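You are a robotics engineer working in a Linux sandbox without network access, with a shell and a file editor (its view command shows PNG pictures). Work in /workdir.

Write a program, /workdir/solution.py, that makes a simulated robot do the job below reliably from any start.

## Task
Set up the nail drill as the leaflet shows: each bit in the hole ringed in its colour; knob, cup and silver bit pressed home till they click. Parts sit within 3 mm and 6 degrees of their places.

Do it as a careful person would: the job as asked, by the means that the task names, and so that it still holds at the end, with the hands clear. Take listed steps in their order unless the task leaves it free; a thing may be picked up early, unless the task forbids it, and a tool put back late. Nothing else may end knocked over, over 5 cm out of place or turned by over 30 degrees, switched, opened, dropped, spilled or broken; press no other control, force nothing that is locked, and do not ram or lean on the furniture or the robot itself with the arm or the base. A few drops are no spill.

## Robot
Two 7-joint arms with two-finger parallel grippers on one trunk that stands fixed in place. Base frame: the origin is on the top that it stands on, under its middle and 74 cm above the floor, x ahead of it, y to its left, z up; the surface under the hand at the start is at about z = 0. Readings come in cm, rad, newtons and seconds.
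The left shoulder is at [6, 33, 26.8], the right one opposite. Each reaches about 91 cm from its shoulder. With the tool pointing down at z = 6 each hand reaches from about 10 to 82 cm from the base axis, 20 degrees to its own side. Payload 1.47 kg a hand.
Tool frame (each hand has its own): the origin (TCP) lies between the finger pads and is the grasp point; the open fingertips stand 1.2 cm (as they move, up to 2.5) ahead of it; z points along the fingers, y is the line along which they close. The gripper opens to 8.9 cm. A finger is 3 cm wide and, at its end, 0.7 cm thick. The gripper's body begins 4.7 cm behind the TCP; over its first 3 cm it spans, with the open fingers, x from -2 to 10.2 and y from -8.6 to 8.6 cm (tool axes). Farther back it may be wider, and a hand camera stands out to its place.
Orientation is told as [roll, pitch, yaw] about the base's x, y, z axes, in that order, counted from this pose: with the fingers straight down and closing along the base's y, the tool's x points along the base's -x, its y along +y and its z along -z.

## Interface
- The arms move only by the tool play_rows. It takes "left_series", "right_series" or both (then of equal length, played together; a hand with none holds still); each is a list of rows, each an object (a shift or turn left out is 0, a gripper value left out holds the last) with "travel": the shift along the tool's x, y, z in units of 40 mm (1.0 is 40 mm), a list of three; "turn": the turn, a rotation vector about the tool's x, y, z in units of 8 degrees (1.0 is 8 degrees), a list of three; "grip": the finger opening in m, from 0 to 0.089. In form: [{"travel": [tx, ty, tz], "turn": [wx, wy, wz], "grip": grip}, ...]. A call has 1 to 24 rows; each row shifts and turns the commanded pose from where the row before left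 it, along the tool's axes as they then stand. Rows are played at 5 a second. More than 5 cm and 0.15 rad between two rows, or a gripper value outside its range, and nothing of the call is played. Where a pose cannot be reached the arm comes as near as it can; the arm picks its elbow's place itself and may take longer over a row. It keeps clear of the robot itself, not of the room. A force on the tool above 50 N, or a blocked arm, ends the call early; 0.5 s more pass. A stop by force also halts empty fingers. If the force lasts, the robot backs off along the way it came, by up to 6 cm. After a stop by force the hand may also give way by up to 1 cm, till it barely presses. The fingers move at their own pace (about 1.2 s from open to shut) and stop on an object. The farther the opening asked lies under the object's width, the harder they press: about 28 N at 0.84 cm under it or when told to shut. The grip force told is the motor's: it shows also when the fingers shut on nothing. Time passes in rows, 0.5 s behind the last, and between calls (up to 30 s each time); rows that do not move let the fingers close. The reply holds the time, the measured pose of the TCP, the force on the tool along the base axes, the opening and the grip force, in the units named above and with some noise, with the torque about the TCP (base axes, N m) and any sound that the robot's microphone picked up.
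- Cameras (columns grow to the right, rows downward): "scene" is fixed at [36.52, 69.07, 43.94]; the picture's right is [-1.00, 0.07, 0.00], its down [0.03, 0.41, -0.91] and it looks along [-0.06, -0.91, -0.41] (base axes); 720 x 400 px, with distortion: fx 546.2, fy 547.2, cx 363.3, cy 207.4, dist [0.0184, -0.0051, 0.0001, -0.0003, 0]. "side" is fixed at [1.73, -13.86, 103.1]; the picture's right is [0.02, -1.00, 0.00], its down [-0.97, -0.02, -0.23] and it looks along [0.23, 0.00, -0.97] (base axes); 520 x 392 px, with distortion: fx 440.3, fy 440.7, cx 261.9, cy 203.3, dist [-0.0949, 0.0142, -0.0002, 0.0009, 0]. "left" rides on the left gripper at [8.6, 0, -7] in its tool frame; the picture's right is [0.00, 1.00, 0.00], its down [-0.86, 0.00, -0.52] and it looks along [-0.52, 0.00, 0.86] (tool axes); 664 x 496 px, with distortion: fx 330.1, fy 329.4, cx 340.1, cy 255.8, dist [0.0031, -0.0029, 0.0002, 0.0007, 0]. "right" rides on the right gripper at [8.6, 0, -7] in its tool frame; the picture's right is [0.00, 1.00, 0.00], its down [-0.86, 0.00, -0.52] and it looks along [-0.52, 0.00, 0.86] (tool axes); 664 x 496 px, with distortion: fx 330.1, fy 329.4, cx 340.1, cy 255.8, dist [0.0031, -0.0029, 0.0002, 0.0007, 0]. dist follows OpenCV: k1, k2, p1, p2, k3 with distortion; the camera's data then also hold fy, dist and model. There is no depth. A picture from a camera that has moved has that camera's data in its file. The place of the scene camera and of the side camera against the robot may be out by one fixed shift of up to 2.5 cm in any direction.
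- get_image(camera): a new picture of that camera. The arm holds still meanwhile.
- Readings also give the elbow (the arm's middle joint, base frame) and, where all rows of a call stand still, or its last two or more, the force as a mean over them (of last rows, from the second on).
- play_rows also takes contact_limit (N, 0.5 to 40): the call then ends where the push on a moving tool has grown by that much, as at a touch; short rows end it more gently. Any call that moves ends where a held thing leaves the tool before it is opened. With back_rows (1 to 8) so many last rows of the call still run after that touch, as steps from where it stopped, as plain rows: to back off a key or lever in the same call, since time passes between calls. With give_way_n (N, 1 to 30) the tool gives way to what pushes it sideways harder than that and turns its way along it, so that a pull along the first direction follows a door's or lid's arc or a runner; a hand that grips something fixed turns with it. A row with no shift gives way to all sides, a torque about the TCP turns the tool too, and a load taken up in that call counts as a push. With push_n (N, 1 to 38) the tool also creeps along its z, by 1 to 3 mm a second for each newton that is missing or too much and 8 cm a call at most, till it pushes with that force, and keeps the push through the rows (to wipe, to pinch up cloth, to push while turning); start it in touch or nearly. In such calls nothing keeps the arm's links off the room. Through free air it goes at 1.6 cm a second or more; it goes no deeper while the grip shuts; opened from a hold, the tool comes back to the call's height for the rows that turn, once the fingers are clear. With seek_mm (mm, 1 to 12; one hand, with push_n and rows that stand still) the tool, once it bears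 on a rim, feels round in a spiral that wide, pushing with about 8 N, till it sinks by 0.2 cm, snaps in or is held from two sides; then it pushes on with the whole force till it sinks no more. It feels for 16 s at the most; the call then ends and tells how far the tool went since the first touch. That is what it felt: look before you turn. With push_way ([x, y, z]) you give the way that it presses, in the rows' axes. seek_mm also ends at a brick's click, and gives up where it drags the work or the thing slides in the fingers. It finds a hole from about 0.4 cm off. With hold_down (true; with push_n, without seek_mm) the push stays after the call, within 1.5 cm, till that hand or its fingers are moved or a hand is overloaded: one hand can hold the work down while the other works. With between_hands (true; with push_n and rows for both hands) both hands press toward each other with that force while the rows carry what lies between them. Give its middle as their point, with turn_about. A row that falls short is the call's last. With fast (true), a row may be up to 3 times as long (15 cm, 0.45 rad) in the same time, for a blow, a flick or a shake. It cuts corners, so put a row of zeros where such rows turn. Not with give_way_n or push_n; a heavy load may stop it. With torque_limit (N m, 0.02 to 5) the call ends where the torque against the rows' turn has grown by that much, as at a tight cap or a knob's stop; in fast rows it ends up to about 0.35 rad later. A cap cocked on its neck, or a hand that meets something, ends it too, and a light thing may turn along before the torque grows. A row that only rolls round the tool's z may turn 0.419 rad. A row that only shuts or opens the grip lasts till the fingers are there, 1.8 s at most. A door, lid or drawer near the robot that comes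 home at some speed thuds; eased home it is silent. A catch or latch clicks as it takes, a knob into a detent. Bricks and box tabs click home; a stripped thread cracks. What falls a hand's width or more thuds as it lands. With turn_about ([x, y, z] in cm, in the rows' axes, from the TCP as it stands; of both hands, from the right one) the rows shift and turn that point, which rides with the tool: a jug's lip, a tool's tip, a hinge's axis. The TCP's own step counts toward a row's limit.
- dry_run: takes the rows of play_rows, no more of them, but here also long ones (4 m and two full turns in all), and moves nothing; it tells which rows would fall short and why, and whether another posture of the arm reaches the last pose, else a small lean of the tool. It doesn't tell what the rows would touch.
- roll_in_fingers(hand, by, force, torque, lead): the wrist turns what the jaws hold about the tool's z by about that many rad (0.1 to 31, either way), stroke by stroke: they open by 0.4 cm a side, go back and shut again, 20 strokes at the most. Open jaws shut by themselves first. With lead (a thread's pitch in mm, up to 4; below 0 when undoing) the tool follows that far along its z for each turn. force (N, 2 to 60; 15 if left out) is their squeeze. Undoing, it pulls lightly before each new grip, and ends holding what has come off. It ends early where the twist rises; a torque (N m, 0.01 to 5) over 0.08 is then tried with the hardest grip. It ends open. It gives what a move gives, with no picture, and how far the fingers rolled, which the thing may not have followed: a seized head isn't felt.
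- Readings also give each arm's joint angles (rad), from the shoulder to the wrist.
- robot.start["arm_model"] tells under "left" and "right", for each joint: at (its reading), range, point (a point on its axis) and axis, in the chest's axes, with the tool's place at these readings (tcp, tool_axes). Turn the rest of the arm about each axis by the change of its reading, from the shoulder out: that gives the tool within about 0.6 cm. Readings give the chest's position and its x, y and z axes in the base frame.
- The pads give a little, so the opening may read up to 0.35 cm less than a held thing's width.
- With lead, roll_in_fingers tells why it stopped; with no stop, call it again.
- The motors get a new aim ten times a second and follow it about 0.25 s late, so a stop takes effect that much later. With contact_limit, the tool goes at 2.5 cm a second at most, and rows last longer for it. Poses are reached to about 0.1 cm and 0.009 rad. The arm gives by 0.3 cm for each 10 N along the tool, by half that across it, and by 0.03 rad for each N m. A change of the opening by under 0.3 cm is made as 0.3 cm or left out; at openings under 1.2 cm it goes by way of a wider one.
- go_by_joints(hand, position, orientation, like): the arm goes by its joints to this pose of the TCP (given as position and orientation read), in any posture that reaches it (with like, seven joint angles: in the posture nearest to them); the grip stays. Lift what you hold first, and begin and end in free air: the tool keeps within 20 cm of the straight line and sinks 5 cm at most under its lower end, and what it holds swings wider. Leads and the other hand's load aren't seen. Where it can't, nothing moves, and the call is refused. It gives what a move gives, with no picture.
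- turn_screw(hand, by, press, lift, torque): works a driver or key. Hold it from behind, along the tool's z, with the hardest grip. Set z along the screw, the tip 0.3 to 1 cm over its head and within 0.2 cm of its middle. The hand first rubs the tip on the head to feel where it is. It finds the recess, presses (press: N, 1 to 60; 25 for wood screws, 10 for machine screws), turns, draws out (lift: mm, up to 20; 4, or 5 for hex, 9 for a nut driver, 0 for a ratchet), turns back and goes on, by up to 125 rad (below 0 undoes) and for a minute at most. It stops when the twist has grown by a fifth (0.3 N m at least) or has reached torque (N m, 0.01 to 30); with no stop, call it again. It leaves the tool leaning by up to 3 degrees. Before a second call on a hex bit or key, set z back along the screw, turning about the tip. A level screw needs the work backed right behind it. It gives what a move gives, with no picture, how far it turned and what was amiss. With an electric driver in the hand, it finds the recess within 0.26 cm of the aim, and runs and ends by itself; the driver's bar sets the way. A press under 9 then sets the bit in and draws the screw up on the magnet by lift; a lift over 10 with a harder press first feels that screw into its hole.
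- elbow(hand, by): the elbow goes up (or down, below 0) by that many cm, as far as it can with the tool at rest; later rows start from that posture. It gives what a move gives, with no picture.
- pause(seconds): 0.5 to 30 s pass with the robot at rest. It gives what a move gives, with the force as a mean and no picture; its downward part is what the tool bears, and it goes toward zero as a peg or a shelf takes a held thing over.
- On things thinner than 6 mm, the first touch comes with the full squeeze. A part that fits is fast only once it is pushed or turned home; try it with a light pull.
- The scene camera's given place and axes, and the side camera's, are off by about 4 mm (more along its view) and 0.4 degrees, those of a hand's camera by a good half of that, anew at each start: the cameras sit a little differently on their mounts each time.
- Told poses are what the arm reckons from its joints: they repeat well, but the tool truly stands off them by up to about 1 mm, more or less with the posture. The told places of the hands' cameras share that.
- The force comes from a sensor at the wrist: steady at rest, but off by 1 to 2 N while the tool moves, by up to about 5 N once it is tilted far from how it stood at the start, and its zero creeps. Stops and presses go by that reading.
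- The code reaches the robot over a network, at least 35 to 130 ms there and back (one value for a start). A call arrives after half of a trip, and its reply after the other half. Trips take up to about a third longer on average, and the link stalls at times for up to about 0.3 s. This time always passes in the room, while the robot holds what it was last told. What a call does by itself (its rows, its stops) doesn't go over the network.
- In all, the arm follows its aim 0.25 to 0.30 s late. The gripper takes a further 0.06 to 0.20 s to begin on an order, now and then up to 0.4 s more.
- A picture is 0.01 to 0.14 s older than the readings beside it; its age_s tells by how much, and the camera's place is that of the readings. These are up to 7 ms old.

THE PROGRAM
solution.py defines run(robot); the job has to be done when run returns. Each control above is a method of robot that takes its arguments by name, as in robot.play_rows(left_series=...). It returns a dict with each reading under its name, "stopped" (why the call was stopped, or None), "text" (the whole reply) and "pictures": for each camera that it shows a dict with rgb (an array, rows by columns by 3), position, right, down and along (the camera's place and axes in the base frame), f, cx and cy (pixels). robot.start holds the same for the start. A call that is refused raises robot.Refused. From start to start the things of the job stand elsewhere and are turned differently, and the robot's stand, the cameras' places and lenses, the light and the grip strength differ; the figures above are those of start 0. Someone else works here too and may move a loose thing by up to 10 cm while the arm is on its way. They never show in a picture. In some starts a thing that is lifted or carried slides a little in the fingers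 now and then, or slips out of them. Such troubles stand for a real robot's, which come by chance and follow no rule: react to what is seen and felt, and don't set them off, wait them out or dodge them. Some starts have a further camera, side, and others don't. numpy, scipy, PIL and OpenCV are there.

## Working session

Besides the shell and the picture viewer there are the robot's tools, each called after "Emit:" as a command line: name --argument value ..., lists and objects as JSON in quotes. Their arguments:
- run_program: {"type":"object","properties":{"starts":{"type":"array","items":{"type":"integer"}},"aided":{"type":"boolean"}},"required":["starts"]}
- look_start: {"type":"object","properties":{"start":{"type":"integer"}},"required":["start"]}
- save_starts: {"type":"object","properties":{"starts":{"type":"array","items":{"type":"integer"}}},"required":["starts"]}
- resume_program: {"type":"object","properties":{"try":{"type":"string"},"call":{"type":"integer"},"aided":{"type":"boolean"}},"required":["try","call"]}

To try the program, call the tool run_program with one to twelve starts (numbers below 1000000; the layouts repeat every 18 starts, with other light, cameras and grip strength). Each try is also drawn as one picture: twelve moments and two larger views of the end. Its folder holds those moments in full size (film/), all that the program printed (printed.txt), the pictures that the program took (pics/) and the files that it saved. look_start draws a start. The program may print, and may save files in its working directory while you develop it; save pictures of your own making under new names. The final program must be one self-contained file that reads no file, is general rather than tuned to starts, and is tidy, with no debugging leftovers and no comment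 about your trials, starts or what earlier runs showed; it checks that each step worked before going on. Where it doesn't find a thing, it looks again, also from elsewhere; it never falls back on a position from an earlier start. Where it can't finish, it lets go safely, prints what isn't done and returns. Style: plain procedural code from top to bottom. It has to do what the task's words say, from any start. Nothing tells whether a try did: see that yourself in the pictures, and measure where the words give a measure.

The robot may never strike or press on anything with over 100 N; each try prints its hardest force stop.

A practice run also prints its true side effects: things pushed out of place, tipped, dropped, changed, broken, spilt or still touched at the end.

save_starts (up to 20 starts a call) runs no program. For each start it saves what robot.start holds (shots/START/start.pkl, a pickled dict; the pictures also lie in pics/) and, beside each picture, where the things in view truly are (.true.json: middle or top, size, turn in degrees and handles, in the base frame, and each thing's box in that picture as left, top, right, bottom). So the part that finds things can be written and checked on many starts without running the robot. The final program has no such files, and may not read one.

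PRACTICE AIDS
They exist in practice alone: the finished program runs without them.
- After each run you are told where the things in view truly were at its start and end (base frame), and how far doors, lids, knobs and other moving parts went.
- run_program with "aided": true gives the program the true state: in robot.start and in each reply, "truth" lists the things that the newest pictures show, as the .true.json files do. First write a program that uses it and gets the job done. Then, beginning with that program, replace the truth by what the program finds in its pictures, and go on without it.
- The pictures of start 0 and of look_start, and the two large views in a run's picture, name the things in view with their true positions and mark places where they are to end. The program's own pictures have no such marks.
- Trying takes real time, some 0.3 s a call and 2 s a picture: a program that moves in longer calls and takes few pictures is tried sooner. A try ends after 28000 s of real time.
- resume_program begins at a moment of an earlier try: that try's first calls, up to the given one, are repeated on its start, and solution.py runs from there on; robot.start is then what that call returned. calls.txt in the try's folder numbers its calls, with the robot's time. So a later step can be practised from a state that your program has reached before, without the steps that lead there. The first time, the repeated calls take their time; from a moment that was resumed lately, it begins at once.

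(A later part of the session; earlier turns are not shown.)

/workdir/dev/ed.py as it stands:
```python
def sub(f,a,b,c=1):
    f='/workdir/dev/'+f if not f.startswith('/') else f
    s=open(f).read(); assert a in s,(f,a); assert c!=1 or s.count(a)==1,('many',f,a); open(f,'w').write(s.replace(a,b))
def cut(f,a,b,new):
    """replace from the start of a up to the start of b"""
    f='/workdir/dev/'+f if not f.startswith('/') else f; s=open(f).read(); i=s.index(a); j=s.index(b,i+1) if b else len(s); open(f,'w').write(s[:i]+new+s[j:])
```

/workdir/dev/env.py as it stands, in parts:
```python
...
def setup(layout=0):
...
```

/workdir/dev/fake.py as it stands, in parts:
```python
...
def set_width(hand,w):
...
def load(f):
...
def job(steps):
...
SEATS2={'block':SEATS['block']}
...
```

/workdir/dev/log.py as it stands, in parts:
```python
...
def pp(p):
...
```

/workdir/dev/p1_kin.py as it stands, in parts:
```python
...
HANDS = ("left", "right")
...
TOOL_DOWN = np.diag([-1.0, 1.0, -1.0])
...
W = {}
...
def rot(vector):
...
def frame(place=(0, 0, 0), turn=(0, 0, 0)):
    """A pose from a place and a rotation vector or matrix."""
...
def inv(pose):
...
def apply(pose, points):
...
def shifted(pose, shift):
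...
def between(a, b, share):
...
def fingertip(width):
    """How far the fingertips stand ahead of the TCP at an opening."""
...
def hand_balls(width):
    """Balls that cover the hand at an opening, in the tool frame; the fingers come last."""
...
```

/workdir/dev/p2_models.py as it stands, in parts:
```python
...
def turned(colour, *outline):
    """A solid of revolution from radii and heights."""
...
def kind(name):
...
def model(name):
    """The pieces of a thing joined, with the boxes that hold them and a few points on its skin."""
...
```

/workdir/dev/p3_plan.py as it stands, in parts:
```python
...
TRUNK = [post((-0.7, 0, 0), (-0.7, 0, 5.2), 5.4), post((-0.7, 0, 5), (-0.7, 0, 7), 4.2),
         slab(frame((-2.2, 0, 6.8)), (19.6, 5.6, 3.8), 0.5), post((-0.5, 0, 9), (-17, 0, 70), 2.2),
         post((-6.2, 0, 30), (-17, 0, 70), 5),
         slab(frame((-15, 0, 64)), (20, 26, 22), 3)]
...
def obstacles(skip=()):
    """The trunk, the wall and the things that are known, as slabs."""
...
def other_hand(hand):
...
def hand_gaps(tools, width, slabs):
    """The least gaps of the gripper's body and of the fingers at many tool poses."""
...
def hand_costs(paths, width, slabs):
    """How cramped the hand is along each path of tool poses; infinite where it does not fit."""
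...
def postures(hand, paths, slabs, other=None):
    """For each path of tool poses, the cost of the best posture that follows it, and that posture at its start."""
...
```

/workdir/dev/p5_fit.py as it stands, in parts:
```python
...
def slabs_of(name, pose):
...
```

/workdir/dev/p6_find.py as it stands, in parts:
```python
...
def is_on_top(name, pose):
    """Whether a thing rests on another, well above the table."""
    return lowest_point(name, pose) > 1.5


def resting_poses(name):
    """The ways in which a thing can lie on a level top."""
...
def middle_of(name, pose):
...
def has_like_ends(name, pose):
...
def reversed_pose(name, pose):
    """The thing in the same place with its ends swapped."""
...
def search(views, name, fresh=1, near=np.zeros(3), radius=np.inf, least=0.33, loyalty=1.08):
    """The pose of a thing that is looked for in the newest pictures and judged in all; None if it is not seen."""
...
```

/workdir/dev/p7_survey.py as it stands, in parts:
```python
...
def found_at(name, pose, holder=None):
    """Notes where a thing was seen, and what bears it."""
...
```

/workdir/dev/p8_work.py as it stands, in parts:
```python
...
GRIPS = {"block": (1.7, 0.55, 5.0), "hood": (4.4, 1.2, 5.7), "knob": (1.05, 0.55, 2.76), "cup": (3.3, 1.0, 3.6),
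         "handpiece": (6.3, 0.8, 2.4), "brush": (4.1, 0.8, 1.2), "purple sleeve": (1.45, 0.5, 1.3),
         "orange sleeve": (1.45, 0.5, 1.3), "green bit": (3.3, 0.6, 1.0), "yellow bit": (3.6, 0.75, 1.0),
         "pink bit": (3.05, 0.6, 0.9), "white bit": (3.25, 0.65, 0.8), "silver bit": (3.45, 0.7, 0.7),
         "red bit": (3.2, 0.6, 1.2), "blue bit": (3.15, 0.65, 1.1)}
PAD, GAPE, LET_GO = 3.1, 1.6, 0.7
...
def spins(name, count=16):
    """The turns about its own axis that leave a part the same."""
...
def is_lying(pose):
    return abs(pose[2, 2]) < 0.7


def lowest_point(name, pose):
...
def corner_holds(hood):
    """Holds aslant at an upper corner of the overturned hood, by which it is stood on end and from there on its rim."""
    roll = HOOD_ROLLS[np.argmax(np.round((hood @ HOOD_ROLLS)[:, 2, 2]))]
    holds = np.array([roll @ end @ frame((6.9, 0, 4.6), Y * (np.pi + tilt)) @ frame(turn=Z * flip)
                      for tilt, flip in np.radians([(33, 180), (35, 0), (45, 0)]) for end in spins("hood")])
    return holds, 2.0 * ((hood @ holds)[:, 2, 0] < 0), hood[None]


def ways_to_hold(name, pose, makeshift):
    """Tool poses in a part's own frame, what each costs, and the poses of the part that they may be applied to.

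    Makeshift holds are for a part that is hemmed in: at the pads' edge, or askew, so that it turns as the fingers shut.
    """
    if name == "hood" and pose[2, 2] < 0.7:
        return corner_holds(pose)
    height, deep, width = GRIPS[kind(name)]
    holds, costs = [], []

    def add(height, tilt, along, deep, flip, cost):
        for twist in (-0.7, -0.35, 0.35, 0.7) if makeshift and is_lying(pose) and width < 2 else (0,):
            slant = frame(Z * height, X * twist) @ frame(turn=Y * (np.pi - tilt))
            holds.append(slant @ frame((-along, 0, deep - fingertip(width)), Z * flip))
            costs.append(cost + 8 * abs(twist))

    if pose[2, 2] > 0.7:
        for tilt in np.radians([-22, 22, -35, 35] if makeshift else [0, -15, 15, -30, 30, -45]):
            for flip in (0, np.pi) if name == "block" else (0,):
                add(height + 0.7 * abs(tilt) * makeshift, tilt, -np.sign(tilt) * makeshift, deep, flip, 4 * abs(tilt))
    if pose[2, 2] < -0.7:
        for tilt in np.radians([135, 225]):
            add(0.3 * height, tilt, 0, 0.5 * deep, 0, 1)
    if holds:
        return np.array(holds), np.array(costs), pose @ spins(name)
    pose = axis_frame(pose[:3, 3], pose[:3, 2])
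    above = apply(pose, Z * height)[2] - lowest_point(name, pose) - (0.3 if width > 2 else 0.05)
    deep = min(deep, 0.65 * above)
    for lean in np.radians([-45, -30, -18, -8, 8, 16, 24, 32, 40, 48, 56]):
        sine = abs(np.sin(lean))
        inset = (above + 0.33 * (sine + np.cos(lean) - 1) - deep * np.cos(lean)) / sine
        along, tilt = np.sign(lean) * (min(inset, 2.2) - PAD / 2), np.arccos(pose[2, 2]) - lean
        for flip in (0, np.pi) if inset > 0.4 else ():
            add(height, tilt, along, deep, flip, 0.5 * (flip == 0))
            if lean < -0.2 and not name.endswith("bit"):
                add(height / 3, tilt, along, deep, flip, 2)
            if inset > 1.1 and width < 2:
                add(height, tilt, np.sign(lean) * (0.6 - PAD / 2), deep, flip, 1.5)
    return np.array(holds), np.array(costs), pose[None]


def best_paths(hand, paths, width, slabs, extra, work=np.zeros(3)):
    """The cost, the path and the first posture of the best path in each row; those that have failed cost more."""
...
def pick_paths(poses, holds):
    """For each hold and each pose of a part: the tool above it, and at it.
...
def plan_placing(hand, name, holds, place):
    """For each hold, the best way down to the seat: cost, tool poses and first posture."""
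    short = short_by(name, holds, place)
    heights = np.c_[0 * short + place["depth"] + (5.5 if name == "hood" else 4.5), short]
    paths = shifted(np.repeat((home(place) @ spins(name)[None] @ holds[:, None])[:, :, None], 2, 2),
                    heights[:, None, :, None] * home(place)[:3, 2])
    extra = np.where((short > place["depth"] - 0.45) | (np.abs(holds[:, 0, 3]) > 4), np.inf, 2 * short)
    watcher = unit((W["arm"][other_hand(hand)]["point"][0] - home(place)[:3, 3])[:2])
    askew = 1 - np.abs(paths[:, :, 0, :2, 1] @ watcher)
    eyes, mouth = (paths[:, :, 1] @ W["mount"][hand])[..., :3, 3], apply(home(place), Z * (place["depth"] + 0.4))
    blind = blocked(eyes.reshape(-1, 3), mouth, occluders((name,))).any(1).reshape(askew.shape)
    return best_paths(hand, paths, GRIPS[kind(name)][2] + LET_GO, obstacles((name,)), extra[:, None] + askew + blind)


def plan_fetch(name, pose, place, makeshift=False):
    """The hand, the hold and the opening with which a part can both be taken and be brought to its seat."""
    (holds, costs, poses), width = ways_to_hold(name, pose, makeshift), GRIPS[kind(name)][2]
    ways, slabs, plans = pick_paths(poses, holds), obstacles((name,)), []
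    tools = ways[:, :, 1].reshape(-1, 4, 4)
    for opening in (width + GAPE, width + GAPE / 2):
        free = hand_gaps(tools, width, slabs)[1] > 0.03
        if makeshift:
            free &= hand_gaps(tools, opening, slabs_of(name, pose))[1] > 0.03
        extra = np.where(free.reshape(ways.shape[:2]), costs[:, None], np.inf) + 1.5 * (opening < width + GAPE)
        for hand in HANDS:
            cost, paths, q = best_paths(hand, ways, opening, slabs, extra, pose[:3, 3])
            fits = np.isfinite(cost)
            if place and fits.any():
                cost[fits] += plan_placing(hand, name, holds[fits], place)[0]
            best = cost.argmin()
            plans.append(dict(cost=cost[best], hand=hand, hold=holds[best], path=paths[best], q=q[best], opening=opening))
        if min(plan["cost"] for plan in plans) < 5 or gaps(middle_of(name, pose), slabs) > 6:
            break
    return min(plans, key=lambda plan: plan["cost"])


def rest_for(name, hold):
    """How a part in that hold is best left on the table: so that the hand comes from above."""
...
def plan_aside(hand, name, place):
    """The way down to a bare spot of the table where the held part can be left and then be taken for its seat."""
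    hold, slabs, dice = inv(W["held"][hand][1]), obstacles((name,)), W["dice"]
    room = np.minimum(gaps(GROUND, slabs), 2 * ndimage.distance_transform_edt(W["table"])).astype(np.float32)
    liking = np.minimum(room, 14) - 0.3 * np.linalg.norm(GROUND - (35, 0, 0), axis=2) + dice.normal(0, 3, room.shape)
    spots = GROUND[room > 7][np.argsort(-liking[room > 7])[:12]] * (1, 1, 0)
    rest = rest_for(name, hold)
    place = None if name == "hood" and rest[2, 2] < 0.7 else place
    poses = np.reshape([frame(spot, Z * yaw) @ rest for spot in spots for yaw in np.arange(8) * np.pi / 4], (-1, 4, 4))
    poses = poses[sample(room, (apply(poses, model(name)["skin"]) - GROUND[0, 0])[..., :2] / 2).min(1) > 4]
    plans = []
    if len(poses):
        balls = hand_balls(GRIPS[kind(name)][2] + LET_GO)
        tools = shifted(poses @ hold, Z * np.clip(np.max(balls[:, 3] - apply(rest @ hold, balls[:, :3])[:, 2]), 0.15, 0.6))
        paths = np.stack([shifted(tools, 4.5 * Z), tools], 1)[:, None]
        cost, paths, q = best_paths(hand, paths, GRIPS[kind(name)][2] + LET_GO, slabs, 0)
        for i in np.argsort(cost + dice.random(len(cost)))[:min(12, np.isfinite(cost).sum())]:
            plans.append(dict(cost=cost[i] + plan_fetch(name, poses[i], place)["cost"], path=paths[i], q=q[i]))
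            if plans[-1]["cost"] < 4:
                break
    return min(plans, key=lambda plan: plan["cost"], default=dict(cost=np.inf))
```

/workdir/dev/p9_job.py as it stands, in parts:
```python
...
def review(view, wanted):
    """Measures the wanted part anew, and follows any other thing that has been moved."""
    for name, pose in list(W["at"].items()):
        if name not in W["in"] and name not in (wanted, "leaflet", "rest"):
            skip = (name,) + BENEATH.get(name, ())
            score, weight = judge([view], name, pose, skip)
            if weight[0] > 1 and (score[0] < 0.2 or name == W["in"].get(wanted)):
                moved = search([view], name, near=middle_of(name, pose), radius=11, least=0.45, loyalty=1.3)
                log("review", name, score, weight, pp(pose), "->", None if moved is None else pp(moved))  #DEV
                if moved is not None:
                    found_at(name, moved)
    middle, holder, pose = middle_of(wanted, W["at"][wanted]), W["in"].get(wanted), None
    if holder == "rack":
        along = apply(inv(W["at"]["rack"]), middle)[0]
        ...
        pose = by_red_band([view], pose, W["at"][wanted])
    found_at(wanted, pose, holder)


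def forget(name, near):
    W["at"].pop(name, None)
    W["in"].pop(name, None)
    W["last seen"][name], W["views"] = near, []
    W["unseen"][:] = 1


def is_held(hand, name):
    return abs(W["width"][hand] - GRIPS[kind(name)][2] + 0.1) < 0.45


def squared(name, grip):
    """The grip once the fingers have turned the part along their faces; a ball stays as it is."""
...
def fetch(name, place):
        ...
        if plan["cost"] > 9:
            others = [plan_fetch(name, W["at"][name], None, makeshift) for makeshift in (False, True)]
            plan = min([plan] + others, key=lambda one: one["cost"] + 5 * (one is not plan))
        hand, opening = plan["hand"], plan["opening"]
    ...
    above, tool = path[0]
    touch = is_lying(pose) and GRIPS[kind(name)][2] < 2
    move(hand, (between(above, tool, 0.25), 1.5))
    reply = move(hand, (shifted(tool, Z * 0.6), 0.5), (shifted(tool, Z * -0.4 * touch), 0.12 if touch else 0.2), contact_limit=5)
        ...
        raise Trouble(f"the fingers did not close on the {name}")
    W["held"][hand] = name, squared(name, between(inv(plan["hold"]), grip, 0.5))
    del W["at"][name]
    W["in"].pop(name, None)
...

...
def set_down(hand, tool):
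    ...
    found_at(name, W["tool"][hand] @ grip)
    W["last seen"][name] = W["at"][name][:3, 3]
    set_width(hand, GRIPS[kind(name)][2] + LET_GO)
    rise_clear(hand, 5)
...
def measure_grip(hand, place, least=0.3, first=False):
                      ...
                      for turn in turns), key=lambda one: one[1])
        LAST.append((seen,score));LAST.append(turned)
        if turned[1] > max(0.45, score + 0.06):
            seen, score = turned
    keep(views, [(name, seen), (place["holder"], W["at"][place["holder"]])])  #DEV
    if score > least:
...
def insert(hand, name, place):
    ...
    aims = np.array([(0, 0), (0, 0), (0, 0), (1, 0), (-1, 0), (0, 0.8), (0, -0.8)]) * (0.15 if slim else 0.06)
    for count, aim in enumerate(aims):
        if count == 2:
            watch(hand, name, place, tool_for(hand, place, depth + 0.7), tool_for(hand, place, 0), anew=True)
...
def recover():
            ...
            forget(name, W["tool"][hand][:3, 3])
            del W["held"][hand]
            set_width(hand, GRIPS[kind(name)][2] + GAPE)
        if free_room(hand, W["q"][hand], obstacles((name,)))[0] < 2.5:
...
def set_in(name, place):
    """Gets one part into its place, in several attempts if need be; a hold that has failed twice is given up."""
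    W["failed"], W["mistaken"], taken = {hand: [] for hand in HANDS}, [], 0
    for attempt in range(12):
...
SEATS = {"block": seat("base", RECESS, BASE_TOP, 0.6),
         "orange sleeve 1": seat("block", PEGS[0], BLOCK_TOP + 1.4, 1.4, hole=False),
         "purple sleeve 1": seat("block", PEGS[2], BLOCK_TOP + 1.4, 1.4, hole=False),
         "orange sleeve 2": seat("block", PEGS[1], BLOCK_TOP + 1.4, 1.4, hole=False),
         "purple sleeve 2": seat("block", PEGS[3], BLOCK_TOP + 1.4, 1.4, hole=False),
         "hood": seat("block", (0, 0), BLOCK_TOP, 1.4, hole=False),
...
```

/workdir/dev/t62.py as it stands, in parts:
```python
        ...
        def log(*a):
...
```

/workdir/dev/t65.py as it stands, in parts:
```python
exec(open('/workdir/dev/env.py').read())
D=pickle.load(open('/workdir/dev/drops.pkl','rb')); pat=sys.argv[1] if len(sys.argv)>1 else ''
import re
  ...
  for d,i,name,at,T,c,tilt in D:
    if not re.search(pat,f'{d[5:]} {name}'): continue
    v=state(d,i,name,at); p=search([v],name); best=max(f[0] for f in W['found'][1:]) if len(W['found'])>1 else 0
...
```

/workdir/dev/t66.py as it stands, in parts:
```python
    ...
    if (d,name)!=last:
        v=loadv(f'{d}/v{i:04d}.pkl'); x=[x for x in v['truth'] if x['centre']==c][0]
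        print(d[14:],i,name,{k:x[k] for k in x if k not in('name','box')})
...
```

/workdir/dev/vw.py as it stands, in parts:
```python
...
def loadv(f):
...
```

```bash
cd /workdir; cat > /tmp/e.py <<'E'
exec(open('/workdir/dev/ed.py').read())
f='p9_job.py'
sub(f,'''        LAST.append((seen,score));LAST.append(turned)
        if turned[1] > max(0.45, score + 0.06):
            seen, score = turned
''','''        log("  tumbled", round(score, 2), round(turned[1], 2), round(turned[0][:3, 2] @ seen[:3, 2], 2))  #DEV
        if turned[1] > max(0.45, score + 0.05):
            (seen, score), W["ends known"] = turned, True
''')
sub(f,'''    found_at(wanted, pose, holder)


def forget''','''    if W["ends known"] and has_like_ends(wanted, pose) and pose[:3, 2] @ W["at"][wanted][:3, 2] < -0.7:
        pose = reversed_pose(wanted, pose)
    found_at(wanted, pose, holder)


def forget''')
sub(f,'''    W["last seen"][name], W["views"] = near, []
''','''    W["last seen"][name], W["views"], W["ends known"] = near, [], False
''')
sub(f,'W["failed"], W["mistaken"], taken = {hand: [] for hand in HANDS}, [], 0','W["failed"], W["mistaken"], W["ends known"], taken = {hand: [] for hand in HANDS}, [], False, 0')
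sub(f,'''def is_held(hand, name):
    return abs(W["width"][hand] - GRIPS[kind(name)][2] + 0.1) < 0.45''','''def is_held(hand):
    return abs(W["width"][hand] - W["span"] + 0.1) < 0.45''')
sub(f,'is_held(hand, name)','is_held(hand)',0)
sub(f,'''            others = [plan_fetch(name, W["at"][name], None, makeshift) for makeshift in (False, True)]
''','''            others = [plan_fetch(name, W["at"][name], None, manner) for manner in manners(name, W["at"][name])]
''')
sub(f,'''    touch = is_lying(pose) and GRIPS[kind(name)][2] < 2
''','''    W["span"], touch = plan["span"], is_lying(pose) and plan["span"] < 2
''')
sub(f,'''    W["held"][hand] = name, squared(name, between(inv(plan["hold"]), grip, 0.5))
''','''    W["held"][hand], W["ends known"] = (name, squared(name, between(inv(plan["hold"]), grip, 0.5))), False
''')
sub(f,'''    W["last seen"][name] = W["at"][name][:3, 3]
    set_width(hand, GRIPS[kind(name)][2] + LET_GO)''','''    W["last seen"][name] = W["at"][name][:3, 3]
    set_width(hand, W["span"] + LET_GO)''')
sub(f,'''            del W["held"][hand]
            set_width(hand, GRIPS[kind(name)][2] + GAPE)''','''            del W["held"][hand]
            set_width(hand, W["span"] + GAPE)''')
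sub(f,'''    for count, aim in enumerate(aims):
''','''    for count, aim in enumerate(aims[:3] if name in W["last seen"] and not slim else aims):
''')
f='p8_work.py'
cut(f,'def ways_to_hold(','    holds, costs = [], []','''def manners(name, pose):
    """The manners of holding that are tried on a part that is hemmed in."""
    return ["usual", "askew"] + ["by its ends"] * (is_lying(pose) and model(name)["reach"] < 4)


def end_holds(name, pose):
    """Holds straight from above with a finger at either end of a lying part, down to the pads' edge."""
    top = model(name)["edge"][:, 2].max()
    middle = middle_of(name, pose)
    above = middle[2] - lowest_point(name, pose)
    shifts = [(along, 0, min(above - 0.08, 1.0) - fingertip(top)) for along in (0, -0.7, 0.7, -1.2, 1.2)]
    tools = [frame(middle, rot(Z * (np.arctan2(pose[1, 2], pose[0, 2]) + side)) @ TOOL_DOWN) for side in (-np.pi / 2, np.pi / 2)]
    holds = np.array([inv(pose) @ tool @ frame(shift) for tool in tools for shift in shifts])
    return holds, 3 + np.abs(np.tile(shifts, (2, 1))[:, 0]), pose[None], top


def ways_to_hold(name, pose, manner):
    """Tool poses in a part's own frame, what each costs, the poses of the part that they apply to, and its width in them.

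    The manner askew takes a part off its middle, or slantwise, so that it turns as the fingers shut.
    """
    if name == "hood" and pose[2, 2] < 0.7:
        return corner_holds(pose)
    if manner == "by its ends":
        return end_holds(name, pose)
    (height, deep, width), makeshift = GRIPS[kind(name)], manner == "askew"
''')
sub(f,'return holds, 2.0 * ((hood @ holds)[:, 2, 0] < 0), hood[None]','return holds, 2.0 * ((hood @ holds)[:, 2, 0] < 0), hood[None], GRIPS["hood"][2]')
sub(f,'''    if pose[2, 2] < -0.7:
        for tilt in np.radians([135, 225]):''','''        for along in (-6, -4.1, 4.1, 6) if makeshift and width > 4 else ():
            for flip in (0, np.pi):
                add(height, 0, along, deep, flip, abs(along) / 2)
    if pose[2, 2] < -0.7:
        for tilt in np.radians([120, 124, 208, 212]):''')
sub(f,'return np.array(holds), np.array(costs), pose @ spins(name)','return np.array(holds), np.array(costs), pose @ spins(name), width')
sub(f,'return np.array(holds), np.array(costs), pose[None]\n','return np.array(holds), np.array(costs), pose[None], width\n')
sub(f,'''def plan_fetch(name, pose, place, makeshift=False):''','''def plan_fetch(name, pose, place, manner="usual"):''')
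sub(f,'''    (holds, costs, poses), width = ways_to_hold(name, pose, makeshift), GRIPS[kind(name)][2]
''','''    holds, costs, poses, width = ways_to_hold(name, pose, manner)
''')
sub(f,'''        if makeshift:
            free &=''','''        if manner == "askew":
            free &=''')
sub(f,'path=paths[best], q=q[best], opening=opening))','path=paths[best], q=q[best],\n                              opening=opening, span=width))')
sub(f,'''    extra = np.where((short > place["depth"] - 0.45) | (np.abs(holds[:, 0, 3]) > 4), np.inf, 2 * short)
''','''    makeshift = (np.abs(holds[:, 0, 3]) > 4) | (np.abs(holds[:, 2, 1]) > 0.8)
    extra = np.where((short > place["depth"] - 0.45) | makeshift, np.inf, 2 * short)
''')
sub(f,'balls = hand_balls(GRIPS[kind(name)][2] + LET_GO)','balls = hand_balls(W["span"] + LET_GO)')
sub(f,'cost, paths, q = best_paths(hand, paths, GRIPS[kind(name)][2] + LET_GO, slabs, 0)','cost, paths, q = best_paths(hand, paths, W["span"] + LET_GO, slabs, 0)')
E
python3 /tmp/e.py; sed -n 60,110p dev/p4_cam.py; cat dev/fake.py; cat dev/t62.py; grep -n "def hand_balls" -A22 dev/p1_kin.py
```

```text
    return eye + rays * ((height - eye[2]) / np.minimum(rays[..., 2], -0.05))[..., None]


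def viewpoints(hand, eye, target, count=12):
    """Tool poses that put the camera at the eye, looking at the target, with the picture turned every way."""
    camera = axis_frame(eye, np.subtract(target, eye))
    mount = frame(turn=-0.17 * X) @ inv(W["mount"][hand])
    return np.array([camera @ frame(turn=Z * 2 * np.pi * i / count) @ mount for i in range(count)])


def stand_at(hand, tools, extra=0.0, reserved=()):
    """Brings the tool to the handiest of several poses in free air; tells whether one was in reach."""
    slabs = obstacles() + list(reserved)
    wrists = apply(tools, [-25 * Z])[:, 0]
    fits = (np.minimum(*hand_gaps(tools, W["width"][hand], slabs)) > 3) & (gaps(wrists, slabs) > 5)
    fits &= np.linalg.norm(wrists - W["arm"][hand]["point"][0], axis=1) < 70
    extra = np.where(fits, extra, np.inf)
    waiting = np.argsort(extra)[:fits.sum()]
    cost, q, toil = np.full(len(tools), np.inf), np.zeros((len(tools), 7)), np.zeros(len(tools))
    for failures in range(10):
        while len(waiting) and extra[waiting[0]] + 0.7 + failures < np.min(cost + failures * toil):
            these, waiting = waiting[:60], waiting[60:]
            cost[these], q[these] = postures(hand, tools[these, None], slabs)
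            cramped = np.clip(5 - arm_room(hand, q[these], slabs), 0, 5)
            cost[these] += extra[these] + cramped
            toil[these] = 0.4 * cramped + 0.6 * np.linalg.norm((q[these] - W["q"][hand])[:, :6], axis=1)
        best = np.argmin(cost + failures * toil)
        if not np.isfinite(cost[best]):
            break
        try:
            travel(hand, q[best])
            return True
        except Trouble as trouble:
            log("stand_at", trouble)  #DEV
            cost[np.linalg.norm(q[:, :4] - q[best, :4], axis=1) < 0.5] = np.inf
    return False


def begin(robot):
    W.update(robot=robot, tool={}, q={}, width={}, clicks=0, faults=[], mistaken=[], held={}, at={}, walls=[], dice=np.random.default_rng(0))
    W.update({"table colour": {}, "in": {}, "views": [], "last seen": {}, "park": {}})
    W.update({postures: {hand: [] for hand in HANDS} for postures in ("been", "refused", "failed")})
    W.update(unseen=np.ones(GROUND.shape[:2]), table=np.zeros(GROUND.shape[:2], bool))
    read_arms(robot.start)
    note(robot.start)
    W["told mount"] = {hand: inv(W["tool"][hand]) @ told_camera(robot.start["pictures"][hand]) for hand in HANDS}
    W["mount"] = dict(W["told mount"])
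exec(open('/workdir/dev/env.py').read())
VERB=[0]
def log(*a):
    if VERB[0]: print(*a)
def keep(*a): pass
def checkpoint(): pass
COUNT=dict(swing=0)
TOP=[0,0]
def swing(hand,goal):
    if hand in W['held']:
        P=tool_poses(hand,sweep(W['q'][hand],goal))[:,:3,3]; TOP[0]=max(TOP[0],P[:,2].max()); TOP[1]+=np.linalg.norm(np.diff(P,axis=0),axis=1).sum()
    W['q'][hand]=goal; W['tool'][hand]=tool_poses(hand,goal)[0]; COUNT['swing']+=1; return True
def move(hand,*legs,width=None,**o):
    for goal,_ in legs:
        if o.get('contact_limit') in (7,4) and hand in W['held']:
            n,g=W['held'][hand]; floor=0 if o['contact_limit']==4 else home(SEATS2[n])[2,3]
            goal=shifted(goal,Z*max(0,floor-lowest_point(n,goal@g)))
        q,ok=solve(hand,goal[None],W['q'][hand][None],12)
        if not ok[0]: print('   !! move not reached',hand)
        W['q'][hand]=q[0]; W['tool'][hand]=goal.copy()
    if width is not None: W['width'][hand]=width
    return dict(stopped=None,text='click')
def set_width(hand,w):
    W['width'][hand]=w if w>0 else GRIPS[kind(W['wanted'])][2]
    return dict(stopped=None,text='')
def resumed(r): return None
def play(hand,rows,**o):
    W['clicks']+='push_n' in o
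    return dict(stopped=None,text='click')
def look(hand): return None
def look_closely(*a): W["views"]=[None]; return True
def review(view,wanted): W['wanted']=wanted
def measure_grip(hand,place,least=0): return 1
def look_at_seat(*a): return []
def track(views,name,pose,*a): return pose,1
def load(f):
    W['refused']={h:[] for h in HANDS}
    W.update(pickle.load(open(f,'rb')),views=[])
_route=route
def route(hand,goal,*a):
    t=time.time();w=_route(hand,goal,*a)
    if w is None and VERB[0]:
        sl=obstacles(W["held"].get(hand, ())[:1]);e=np.array([W['q'][hand],goal])
        print('   noroute',hand,e.round(2).tolist(),'room',free_room(hand,e,sl),'arm',arm_room(hand,e,sl),pp(W['tool'][hand]),'->',pp(tool_poses(hand,goal)[0]),round(time.time()-t,1))
        pickle.dump(({k:v for k,v in W.items() if k not in('robot','models','views')},hand,goal),open('/tmp/noroute.pkl','wb'))
        if VERB[0]>1: sys.exit()
    return w
def job(steps):
    for n,p in steps:
        t=time.time();COUNT['swing']=0;TOP[:]=0,0
        try: set_in(n,p)
        except Trouble as e:
            print('FAIL',e);W['held'].clear();W['at'][n]=home(p);W['in'][n]=p['holder']
            for h in HANDS: swing(h,W['park'][h])
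        log('time',n,round(time.time()-t,1),COUNT)
def brief(steps):
    global log,print
    out=[];_p=print
    def log(*a):
        k=a[0].strip()
        if k=='plan': out.append(f"{a[1][:4]}:{a[2][0]}{a[3]}")
        if k=='aside': out.append(f"ASIDE{a[2]}")
        if k=='stand_at': out.append('x')
        if k=='watch cost': out.append(f"w{a[1]}/{a[3]}")
        if k=='TROUBLE' and 'anew' not in str(a[1]): out.append(f"[{a[1]}]")
        if k=='time': out.append(f"^{TOP[0]:.0f} L{TOP[1]:.0f} ({a[2]:.0f}s) |")
    print=lambda *a: out.append('FAIL') if a[0]=='FAIL' else None
    try: job(steps)
    except Exception as e: out.append(repr(e))
    print=_p;print(' '.join(out))

SEATS2={'block':SEATS['block']}
SEATS2.update({c+" bit":seat("block",HOLES[RINGS.index(c)],BLOCK_TOP,1.5) for c in "red blue green yellow pink white".split()},**SEATS)
def said(r): return []
exec(open('/workdir/dev/fake.py').read())
for d in sys.argv[1:]:
    setup(int(d.split('start')[1]))
    f=[f for f in sorted(glob.glob(d+'/c*.pkl')) if pickle.load(open(f,'rb'))['steps'][0]=='hood'][0]
    for k in (1,2,3):
        load(f); SEATS2=W['seats']; W['at']['hood']=W['at']['hood']@HOOD_ROLLS[k]; W['mistaken']=[]
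        out=[]
        def log(*a):
            if a[0] in('plan','aside','TROUBLE'): out.append(' '.join(str(x) for x in a[:4] if 'yaw' not in str(x)).replace('hood ',''))
        _p=print
        def print(*a): pass
        t=time.time(); job([('hood',SEATS['hood'])]); print=_p
        print(d[5:],k,round(time.time()-t),[o for o in out if 'anew' not in o])
107:def hand_balls(width):
108-    """Balls that cover the hand at an opening, in the tool frame; the fingers come last."""
109-    tip, y = fingertip(width), width / 2
110-    finger = [(x, y + 0.33, tip - z, 0.33) for x in (-1.25, -0.62, 0, 0.62, 1.25) for z in (0.33, 1.0, 1.8, 2.7, 3.6)]
111-    finger += [(x, y + 0.85, tip - z, 0.5) for x in (-0.4, 0.4) for z in (1.3, 2.2, 3.2)]
112-    finger += [(x, y + 1.2, tip - 4.8, 0.9) for x in (-0.7, 0.7)]
113-    finger += [(0, y + 2.8, tip - 6.0, 1.2), (0, 5.0 + 0.42 * width * (1 - width / 33), tip - 7.4, 1.3)]
114-    finger = np.array(finger)
115-    return np.vstack([BODY_BALLS, finger, finger * (1, -1, 1, 1)])
116-
117-
118-def link_poses(hand, q):
119-    """How each link stands against the upright arm, for many postures at once."""
120-    arm = W["arm"][hand]
121-    q = np.atleast_2d(q)
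122-    step = np.tile(np.eye(4), (len(q), 7, 1, 1))
123-    step[..., :3, :3] += np.sin(q)[..., None, None] * arm["k"] + (1 - np.cos(q))[..., None, None] * arm["kk"]
124-    step[..., :3, 3] = arm["point"] - (step[..., :3, :3] @ arm["point"][..., None])[..., 0]
125-    for i in range(1, 7):
126-        step[:, i] = step[:, i - 1] @ step[:, i]
127-    return step
128-
129-
```

```bash
cd /workdir; sed -i "s/else GRIPS\[kind(W\['wanted'\])\]\[2\]/else W['span']/; s/def measure_grip(hand,place,least=0)/def measure_grip(hand,place,least=0,first=0)/" dev/fake.py
python3 - <<'E'
exec(open('/workdir/dev/ed.py').read())
sub('p4_cam.py','W.update({"table colour": {}, "in": {}, "views": [], "last seen": {}, "park": {}})','W.update({"table colour": {}, "in": {}, "views": [], "last seen": {}, "park": {}, "ends known": False})')
E
cat > dev/t73.py <<'E'
exec(open('/workdir/dev/fake.py').read())
import re
D=pickle.load(open('/workdir/dev/drops.pkl','rb')); last=None
for d,i,name,at,T,c,tilt in D:
    if (d,name)==last or not re.search(sys.argv[1],f'{d[5:]} {name}'): continue
    last=d,name; setup(int(d.split('start')[1])); load([f for f in sorted(glob.glob(d+'/c*.pkl')) if int(f[-8:-4])<=i][-1])
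    v=loadv(f'{d}/v{i:04d}.pkl'); W['at']=dict(v['at']); W['in'].pop(name,None); W['last seen'][name]=at
    if name.endswith('bit'):
        r=resting_poses(name)[0]; h=GRIPS[name][0]; p=frame(turn=Z*(np.arctan2(T[1,2],T[0,2])-np.arctan2(r[1,2],r[0,2])))@r
        T=shifted(p,(apply(T,Z*h)-apply(p,Z*h))*(1,1,0)+Z*(round(lowest_point(name,T)-0.1)*1.0 if c[2]>2 else 0))
        if 6<c[2]: T=shifted(T,Z*(6.4-lowest_point(name,T)))
    W['at'][name]=T; SEATS2[name]=SEATS.get(name) or SEATS2[name]
    out=[]
    def log(*a):
        if a[0] in('plan','aside','TROUBLE'): out.append(' '.join(str(x) for x in a[:5] if 'yaw' not in str(x)).replace(name+' ','').replace('TROUBLE','T'))
    _p=print
    def print(*a): pass
    t=time.time(); job([(name,SEATS2[name])]); print=_p
    print(d[14:],name,round(time.time()-t),[o for o in out if 'anew' not in o][:9],flush=True)
E
python3 dev/t73.py '36|39|40' > /tmp/a.txt 2>&1 & python3 dev/t73.py '42|45|51' 2>&1 | cut -c1-250; wait; cut -c1-250 /tmp/a.txt
```

```text
42 red bit 1 ['plan right 4.3 2.8']
Traceback (most recent call last):
  File "/workdir/dev/t73.py", line 18, in <module>
    t=time.time(); job([(name,SEATS2[name])]); print=_p
                   ~~~^^^^^^^^^^^^^^^^^^^^^^^
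  File "<string>", line 51, in job
  File "/workdir/dev/p9_job.py", line 454, in set_in
    fetch(name, place)
    ~~~~~^^^^^^^^^^^^^
  File "/workdir/dev/p9_job.py", line 60, in fetch
    others = [plan_fetch(name, W["at"][name], None, manner) for manner in manners(name, W["at"][name])]
                                                                          ~~~~~~~^^^^^^^^^^^^^^^^^^^^^
  File "/workdir/dev/p8_work.py", line 55, in manners
    return ["usual", "askew"] + ["by its ends"] * (is_lying(pose) and model(name)["reach"] < 4)
                                ~~~~~~~~~~~~~~~~^~~~~~~~~~~~~~~~~~~~~~~~~~~~~~~~~~~~~~~~~~~~~~~
TypeError: can't multiply sequence by non-int of type 'numpy.bool'
Traceback (most recent call last):
  File "/workdir/dev/t73.py", line 18, in <module>
    t=time.time(); job([(name,SEATS2[name])]); print=_p
                   ~~~^^^^^^^^^^^^^^^^^^^^^^^
  File "<string>", line 51, in job
  File "/workdir/dev/p9_job.py", line 454, in set_in
    fetch(name, place)
    ~~~~~^^^^^^^^^^^^^
  File "/workdir/dev/p9_job.py", line 60, in fetch
    others = [plan_fetch(name, W["at"][name], None, manner) for manner in manners(name, W["at"][name])]
                                                                          ~~~~~~~^^^^^^^^^^^^^^^^^^^^^
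  File "/workdir/dev/p8_work.py", line 55, in manners
    return ["usual", "askew"] + ["by its ends"] * (is_lying(pose) and model(name)["reach"] < 4)
                                ~~~~~~~~~~~~~~~~^~~~~~~~~~~~~~~~~~~~~~~~~~~~~~~~~~~~~~~~~~~~~~~
TypeError: can't multiply sequence by non-int of type 'numpy.bool'
```

```bash
cd /workdir; python3 - <<'E'
exec(open('/workdir/dev/ed.py').read())
sub('p8_work.py','return abs(pose[2, 2]) < 0.7','return bool(abs(pose[2, 2]) < 0.7)')
sub('p8_work.py','''    return ["usual", "askew"] + ["by its ends"] * (is_lying(pose) and model(name)["reach"] < 4)''','''    return ("usual", "askew", "by its ends") if is_lying(pose) and model(name)["reach"] < 4 else ("usual", "askew")''')
sub('p6_find.py','return lowest_point(name, pose) > 1.5','return bool(lowest_point(name, pose) > 1.5)')
E
python3 dev/t73.py '36|39|40' > /tmp/a.txt 2>&1 & python3 dev/t73.py '42|45|51' 2>&1 | cut -c1-250; wait; cut -c1-250 /tmp/a.txt
```

```text
42 red bit 2 ['plan right 4.3 2.8']
42 purple sleeve 1 4 ['plan left 2.0 2.9', 'T there is no room to lay the down', 'T there is no room to lay the down', 'T there is no room to lay the down', 'T there is no room to lay the down', 'T there is no room to lay the down', 'T there is no ro
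42 purple sleeve 2 2 ['plan right 2.7 2.9']
42 hood 1 ['plan left 0.4 7.3']
42 knob 1 ['plan left 2.5 4.4']
42 brush 1 ['plan left 3.0 2.8']
45 red bit 1 ['plan right 8.0 2.8']
Traceback (most recent call last):
  File "/workdir/dev/t73.py", line 18, in <module>
    t=time.time(); job([(name,SEATS2[name])]); print=_p
                   ~~~^^^^^^^^^^^^^^^^^^^^^^^
  File "<string>", line 51, in job
  File "/workdir/dev/p9_job.py", line 451, in set_in
    if not locate(name, attempt == 7):
           ~~~~~~^^^^^^^^^^^^^^^^^^^^
  File "/workdir/dev/p9_job.py", line 436, in locate
    hunt([name], W["last seen"].get(name, W["at"]["base"][:3, 3]), 15)
    ~~~~^^^^^^^^^^^^^^^^^^^^^^^^^^^^^^^^^^^^^^^^^^^^^^^^^^^^^^^^^^^^^^
  File "/workdir/dev/p7_survey.py", line 128, in hunt
    inspect_rack({0: 0.5, 5: -0.7, 12: 0.2}[count])
    ~~~~~~~~~~~~^^^^^^^^^^^^^^^^^^^^^^^^^^^^^^^^^^^
  File "/workdir/dev/p7_survey.py", line 208, in inspect_rack
    pose = search(views, "rack", near=rack[:3, 3], radius=11)
  File "/workdir/dev/p6_find.py", line 394, in search
    known = [weigh(views, name, W["at"][name], skip, among, tries=14)]
             ~~~~~^^^^^^^^^^^^^^^^^^^^^^^^^^^^^^^^^^^^^^^^^^^^^^^^^^^
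  File "/workdir/dev/p6_find.py", line 270, in weigh
    weights = judge(views, name, pose, skip, among)[1]
              ~~~~~^^^^^^^^^^^^^^^^^^^^^^^^^^^^^^^^
  File "/workdir/dev/p6_find.py", line 232, in judge
    scale = scale_at(view, middle)
  File "/workdir/dev/p6_find.py", line 220, in scale_at
    return view["focal"][0] / max(3.0, (point - view["camera"][:3, 3]) @ view["camera"][:3, 2])
           ~~~~^^^^^^^^^
TypeError: 'NoneType' object is not subscriptable
Traceback (most recent call last):
  File "/workdir/dev/t73.py", line 18, in <module>
    t=time.time(); job([(name,SEATS2[name])]); print=_p
                   ~~~^^^^^^^^^^^^^^^^^^^^^^^
  File "<string>", line 51, in job
  File "/workdir/dev/p9_job.py", line 451, in set_in
    if not locate(name, attempt == 7):
           ~~~~~~^^^^^^^^^^^^^^^^^^^^
  File "/workdir/dev/p9_job.py", line 436, in locate
    hunt([name], W["last seen"].get(name, W["at"]["base"][:3, 3]), 15)
    ~~~~^^^^^^^^^^^^^^^^^^^^^^^^^^^^^^^^^^^^^^^^^^^^^^^^^^^^^^^^^^^^^^
  File "/workdir/dev/p7_survey.py", line 128, in hunt
    inspect_rack({0: 0.5, 5: -0.7, 12: 0.2}[count])
    ~~~~~~~~~~~~^^^^^^^^^^^^^^^^^^^^^^^^^^^^^^^^^^^
  File "/workdir/dev/p7_survey.py", line 208, in inspect_rack
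    pose = search(views, "rack", near=rack[:3, 3], radius=11)
  File "/workdir/dev/p6_find.py", line 394, in search
    known = [weigh(views, name, W["at"][name], skip, among, tries=14)]
             ~~~~~^^^^^^^^^^^^^^^^^^^^^^^^^^^^^^^^^^^^^^^^^^^^^^^^^^^
  File "/workdir/dev/p6_find.py", line 270, in weigh
    weights = judge(views, name, pose, skip, among)[1]
              ~~~~~^^^^^^^^^^^^^^^^^^^^^^^^^^^^^^^^
  File "/workdir/dev/p6_find.py", line 232, in judge
    scale = scale_at(view, middle)
  File "/workdir/dev/p6_find.py", line 220, in scale_at
    return view["focal"][0] / max(3.0, (point - view["camera"][:3, 3]) @ view["camera"][:3, 2])
           ~~~~^^^^^^^^^
TypeError: 'NoneType' object is not subscriptable
```

```bash
cd /workdir; cat > dev/t74.py <<'E'
exec(open('/workdir/dev/t73.py').read().split("    out=[]\n")[0]+'''
    print(d[14:],name,pp(T))
    for man in manners(name,T):
        holds,costs,poses,width=ways_to_hold(name,T,man); ways=pick_paths(poses,holds).reshape(-1,2,4,4); slabs=obstacles((name,))
        for op in (width+GAPE,width+GAPE/2):
            c=hand_costs(ways,op,slabs); b,f=hand_gaps(ways[:,1],op,slabs); k=np.argmax(np.minimum(b-0.35,f))
            who={n:np.round([x[0] for x in hand_gaps(ways[k:k+1,1],op,slabs_of(n,p))],2).tolist() for n,p in W['at'].items() if n!=name and min(hand_gaps(ways[k:k+1,1],op,slabs_of(n,p)))[0]<0.17}
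            print('  ',man,round(op,1),len(ways),np.isfinite(c).sum(),'best',round(b[k],2),round(f[k],2),who,[np.isfinite(postures(h,ways[np.isfinite(c)],slabs,W['park'][other_hand(h)])[0]).sum() for h in HANDS if np.isfinite(c).any()])
''')
E
python3 dev/t74.py '36 yel|45 (green|white)|40 pink|51 (hand|hood)|45 hand' 2>&1 | sed 's/np.int64//g' | cut -c1-200
```

```text
36 yellow bit [34.71  1.29  0.21] z[ 0.678 -0.727  0.105] yaw43.0
   usual 2.6 26 0 best -0.26 -1.08 {'base': [2.03, -1.01], 'block': [0.64, -1.08], 'blue bit': [1.15, -0.66], 'green bit': [-0.26, 0.2]} []
   usual 1.8 26 0 best -0.26 -0.81 {'base': [2.03, -0.76], 'block': [0.64, -0.81], 'blue bit': [1.15, -0.37], 'green bit': [-0.26, 0.18]} []
   askew 2.6 104 0 best 0.88 -0.48 {'base': [2.27, -0.48], 'leaflet': [6.81, 0.12], 'rack': [4.69, 0.12], 'handpiece': [4.6, 0.12], 'rest': [4.6, 0.12], 'hood': [5.52, 0.12], 'cup': [6.81, 0.12], 'pur
   askew 1.8 104 0 best 0.88 -0.46 {'base': [2.27, -0.46], 'leaflet': [6.81, 0.13], 'rack': [4.69, 0.13], 'handpiece': [4.6, 0.13], 'rest': [4.6, 0.13], 'hood': [5.52, 0.13], 'cup': [6.81, 0.13], 'pur
   by its ends 6.0 10 0 best 0.08 -0.38 {'base': [2.05, -0.12], 'rack': [4.86, -0.38], 'green bit': [0.08, 0.49]} []
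   by its ends 5.2 10 0 best 0.08 -0.65 {'base': [2.05, -0.39], 'rack': [4.86, -0.65], 'green bit': [0.08, 0.34]} []
40 pink bit [ 34.25 -10.39   6.55] z[-0.956  0.274  0.105] yaw-106.0
   usual 2.5 26 0 best 3.93 -0.59 {'block': [5.83, -0.06], 'red bit': [4.9, -0.59], 'yellow bit': [5.97, -0.32]} []
   usual 1.7 26 0 best 3.95 -0.64 {'block': [5.61, 0.05], 'red bit': [4.84, -0.64], 'yellow bit': [4.49, -0.11]} []
   askew 2.5 104 0 best 4.68 -0.23 {'block': [5.34, -0.05], 'red bit': [4.74, -0.23]} []
   askew 1.7 104 0 best 3.79 -0.37 {'block': [5.58, -0.02], 'red bit': [4.91, -0.37], 'yellow bit': [3.86, 0.14]} []
   by its ends 5.9 10 10 best 3.89 0.3 {} [(10), (10)]
   by its ends 5.1 10 10 best 4.03 0.1 {'block': [5.93, 0.1]} [(10), (10)]
45 green bit [41.02 14.03  0.2 ] z[ 0.035 -0.994  0.105] yaw2.0
   usual 2.6 26 0 best 0.78 -0.85 {'rack': [3.3, -0.85], 'white bit': [1.06, -0.71]} []
   usual 1.8 26 0 best 1.98 -0.53 {'rack': [4.61, -0.53]} []
   askew 2.6 104 0 best 1.47 -0.33 {'rack': [4.77, -0.05], 'hood': [1.47, -0.33]} []
   askew 1.8 104 0 best 2.2 -0.13 {'rack': [4.81, -0.13]} []
   by its ends 6.3 10 0 best 1.88 0.31 {} []
   by its ends 5.5 10 0 best 1.88 0.35 {} []
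45 white bit [34.85 10.61  0.14] z[-0.389 -0.915  0.105] yaw-23.0
   usual 2.4 26 0 best 0.76 -0.86 {'base': [4.28, 0.17], 'leaflet': [4.28, 0.17], 'rack': [2.13, -0.86], 'handpiece': [4.28, 0.17], 'rest': [4.28, 0.17], 'hood': [2.9, 0.17], 'cup': [4.28, 0.17], 'pur
   usual 1.6 26 0 best 2.08 -0.62 {'rack': [4.54, -0.62]} []
   askew 2.4 104 0 best 2.09 -0.16 {'rack': [4.88, -0.16], 'brush': [2.09, 0.15]} []
   askew 1.6 104 0 best 2.09 0.04 {'rack': [4.88, 0.04]} []
   by its ends 6.0 10 0 best 3.36 -0.47 {'rack': [4.82, -0.47]} []
   by its ends 5.2 10 0 best 3.36 -0.34 {'rack': [4.82, -0.34]} []
45 handpiece [ 33.5  -21.01   6.2 ] z[-0.999  0.035  0.   ] yaw-92.0
   usual 4.0 28 0 best 1.58 -0.73 {'hood': [1.58, -0.5], 'knob': [5.55, -0.73]} []
   usual 3.2 28 0 best 4.84 -0.39 {'knob': [4.84, -0.39]} []
   askew 4.0 28 0 best 1.58 -0.73 {'hood': [1.58, -0.5], 'knob': [5.55, -0.73]} []
   askew 3.2 28 0 best 4.84 -0.39 {'knob': [4.84, -0.39]} []
51 hood [9.2 3.1 0. ] z[0. 0. 1.] yaw-90.0
   usual 7.3 12 0 best 3.44 0.35 {} []
   usual 6.5 12 0 best 3.44 0.35 {} []
   askew 7.3 24 4 best 2.43 3.73 {} [(2), (4)]
   askew 6.5 24 4 best 2.43 3.52 {} [(2), (4)]
51 handpiece [ 39.24 -11.51   1.2 ] z[-0.191 -0.982  0.   ] yaw-11.0
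   usual 4.0 28 0 best 2.11 -1.16 {'base': [2.52, -1.16]} []
   usual 3.2 28 0 best 1.7 -0.8 {'base': [2.52, -0.8]} []
   askew 4.0 28 0 best 2.11 -1.16 {'base': [2.52, -1.16]} []
   askew 3.2 28 0 best 1.7 -0.8 {'base': [2.52, -0.8]} []
```

```bash
cd /workdir; cat > /tmp/t.py <<'E'
exec(open('/workdir/dev/env.py').read())
for name in ('orange sleeve 1','knob','cup'):
    height,deep,width=GRIPS[kind(name)]; pose=shifted(resting_poses(name)[2],(40,0,0))
    for t in (116,120,124,128,135,205,210,215):
      for along in (0,-0.5,0.5):
        tilt=np.radians(t); hold=frame(Z*0.3*height)@frame(turn=Y*(np.pi-tilt))@frame((-along,0,0.5*deep-fingertip(width)))
        g=[round(float(x[0]),2) for x in hand_gaps((pose@hold)[None],width+GAPE,TRUNK)]
        rest=shifted(rest_for(name,hold),(40,0,0)); g2=[round(float(x[0]),2) for x in hand_gaps((rest@hold)[None],width+LET_GO,TRUNK)]
        if along==0 or name[0]=='o' and t in(120,210): print(name,t,along,'pick',g,'aside',g2,(rest@hold)[2,:3].round(2))
E
python3 /tmp/t.py; grep -n "BODY_BALLS =" -A8 dev/p1_kin.py
```

```text
orange sleeve 1 116 0 pick [0.68, 0.19] aside [3.36, -0.01] [-0.44 -0.   -0.9 ]
orange sleeve 1 120 0 pick [1.52, 0.23] aside [2.52, -0.09] [-0.5  -0.   -0.87]
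orange sleeve 1 120 -0.5 pick [1.95, 0.67] aside [2.27, -0.34] [-0.5  -0.   -0.87]
orange sleeve 1 120 0.5 pick [1.08, -0.2] aside [2.77, 0.16] [-0.5  -0.   -0.87]
orange sleeve 1 124 0 pick [2.35, 0.29] aside [1.67, -0.17] [-0.56 -0.   -0.83]
orange sleeve 1 128 0 pick [3.16, 0.34] aside [0.81, -0.24] [-0.62 -0.   -0.79]
orange sleeve 1 135 0 pick [4.55, 0.45] aside [-0.73, -0.36] [-0.71 -0.   -0.71]
orange sleeve 1 205 0 pick [4.36, 0.83] aside [-20.37, -7.19] [0.42 0.   0.91]
orange sleeve 1 210 0 pick [3.32, 0.73] aside [0.72, -0.57] [ 0.87  0.   -0.5 ]
orange sleeve 1 210 -0.5 pick [3.07, 0.48] aside [1.15, -0.14] [ 0.87  0.   -0.5 ]
orange sleeve 1 210 0.5 pick [3.57, 0.98] aside [0.29, -1.01] [ 0.87  0.   -0.5 ]
orange sleeve 1 215 0 pick [2.25, 0.63] aside [1.76, -0.51] [ 0.82  0.   -0.57]
knob 116 0 pick [0.55, 0.11] aside [4.05, 0.74] [-0.44 -0.   -0.9 ]
knob 120 0 pick [1.39, 0.16] aside [3.22, 0.66] [-0.5  -0.   -0.87]
knob 124 0 pick [2.21, 0.22] aside [2.37, 0.58] [-0.56 -0.   -0.83]
knob 128 0 pick [3.03, 0.28] aside [1.5, 0.51] [-0.62 -0.   -0.79]
knob 135 0 pick [4.41, 0.4] aside [-0.03, 0.38] [-0.71 -0.   -0.71]
knob 205 0 pick [4.21, 0.79] aside [-20.45, -7.33] [0.42 0.   0.91]
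knob 210 0 pick [3.17, 0.69] aside [1.43, 0.17] [ 0.87  0.   -0.5 ]
knob 215 0 pick [2.11, 0.59] aside [2.46, 0.23] [ 0.82  0.   -0.57]
cup 116 0 pick [2.5, 2.12] aside [4.22, 0.98] [-0.44 -0.   -0.9 ]
cup 120 0 pick [3.32, 2.16] aside [3.4, 0.91] [-0.5  -0.   -0.87]
cup 124 0 pick [4.13, 2.21] aside [2.56, 0.84] [-0.56 -0.   -0.83]
cup 128 0 pick [4.6, 2.26] aside [1.7, 0.77] [-0.62 -0.   -0.79]
cup 135 0 pick [4.6, 2.36] aside [0.19, 0.67] [-0.71 -0.   -0.71]
cup 205 0 pick [4.6, 2.72] aside [-19.52, -6.48] [0.42 0.   0.91]
cup 210 0 pick [4.6, 2.63] aside [1.71, 0.49] [ 0.87  0.   -0.5 ]
cup 215 0 pick [3.96, 2.53] aside [2.72, 0.54] [ 0.82  0.   -0.57]
89:BODY_BALLS = np.array(
90-    [(0, 0, -16, 4.4), (0, 1.6, -12, 4), (0, -1.6, -12, 4)]
91-    + [(0, y, -8, 3.2) for y in (-2.7, 0, 2.7)] + [(0, y, -6.2, 1.9) for y in (-3.6, 0, 3.6)]
92-    + [(-4.4, y, z, 1.9) for y in (-1, 1) for z in (-9, -12)]
93-    + [(8.6, 0, -7, 2.0), (9.6, 0, -8.6, 2.0), (6.5, 0, -9.5, 1.1), (4.6, 0, -10.7, 1.1)])
94-
95-
96-def fingertip(width):
97-    """How far the fingertips stand ahead of the TCP at an opening."""
```

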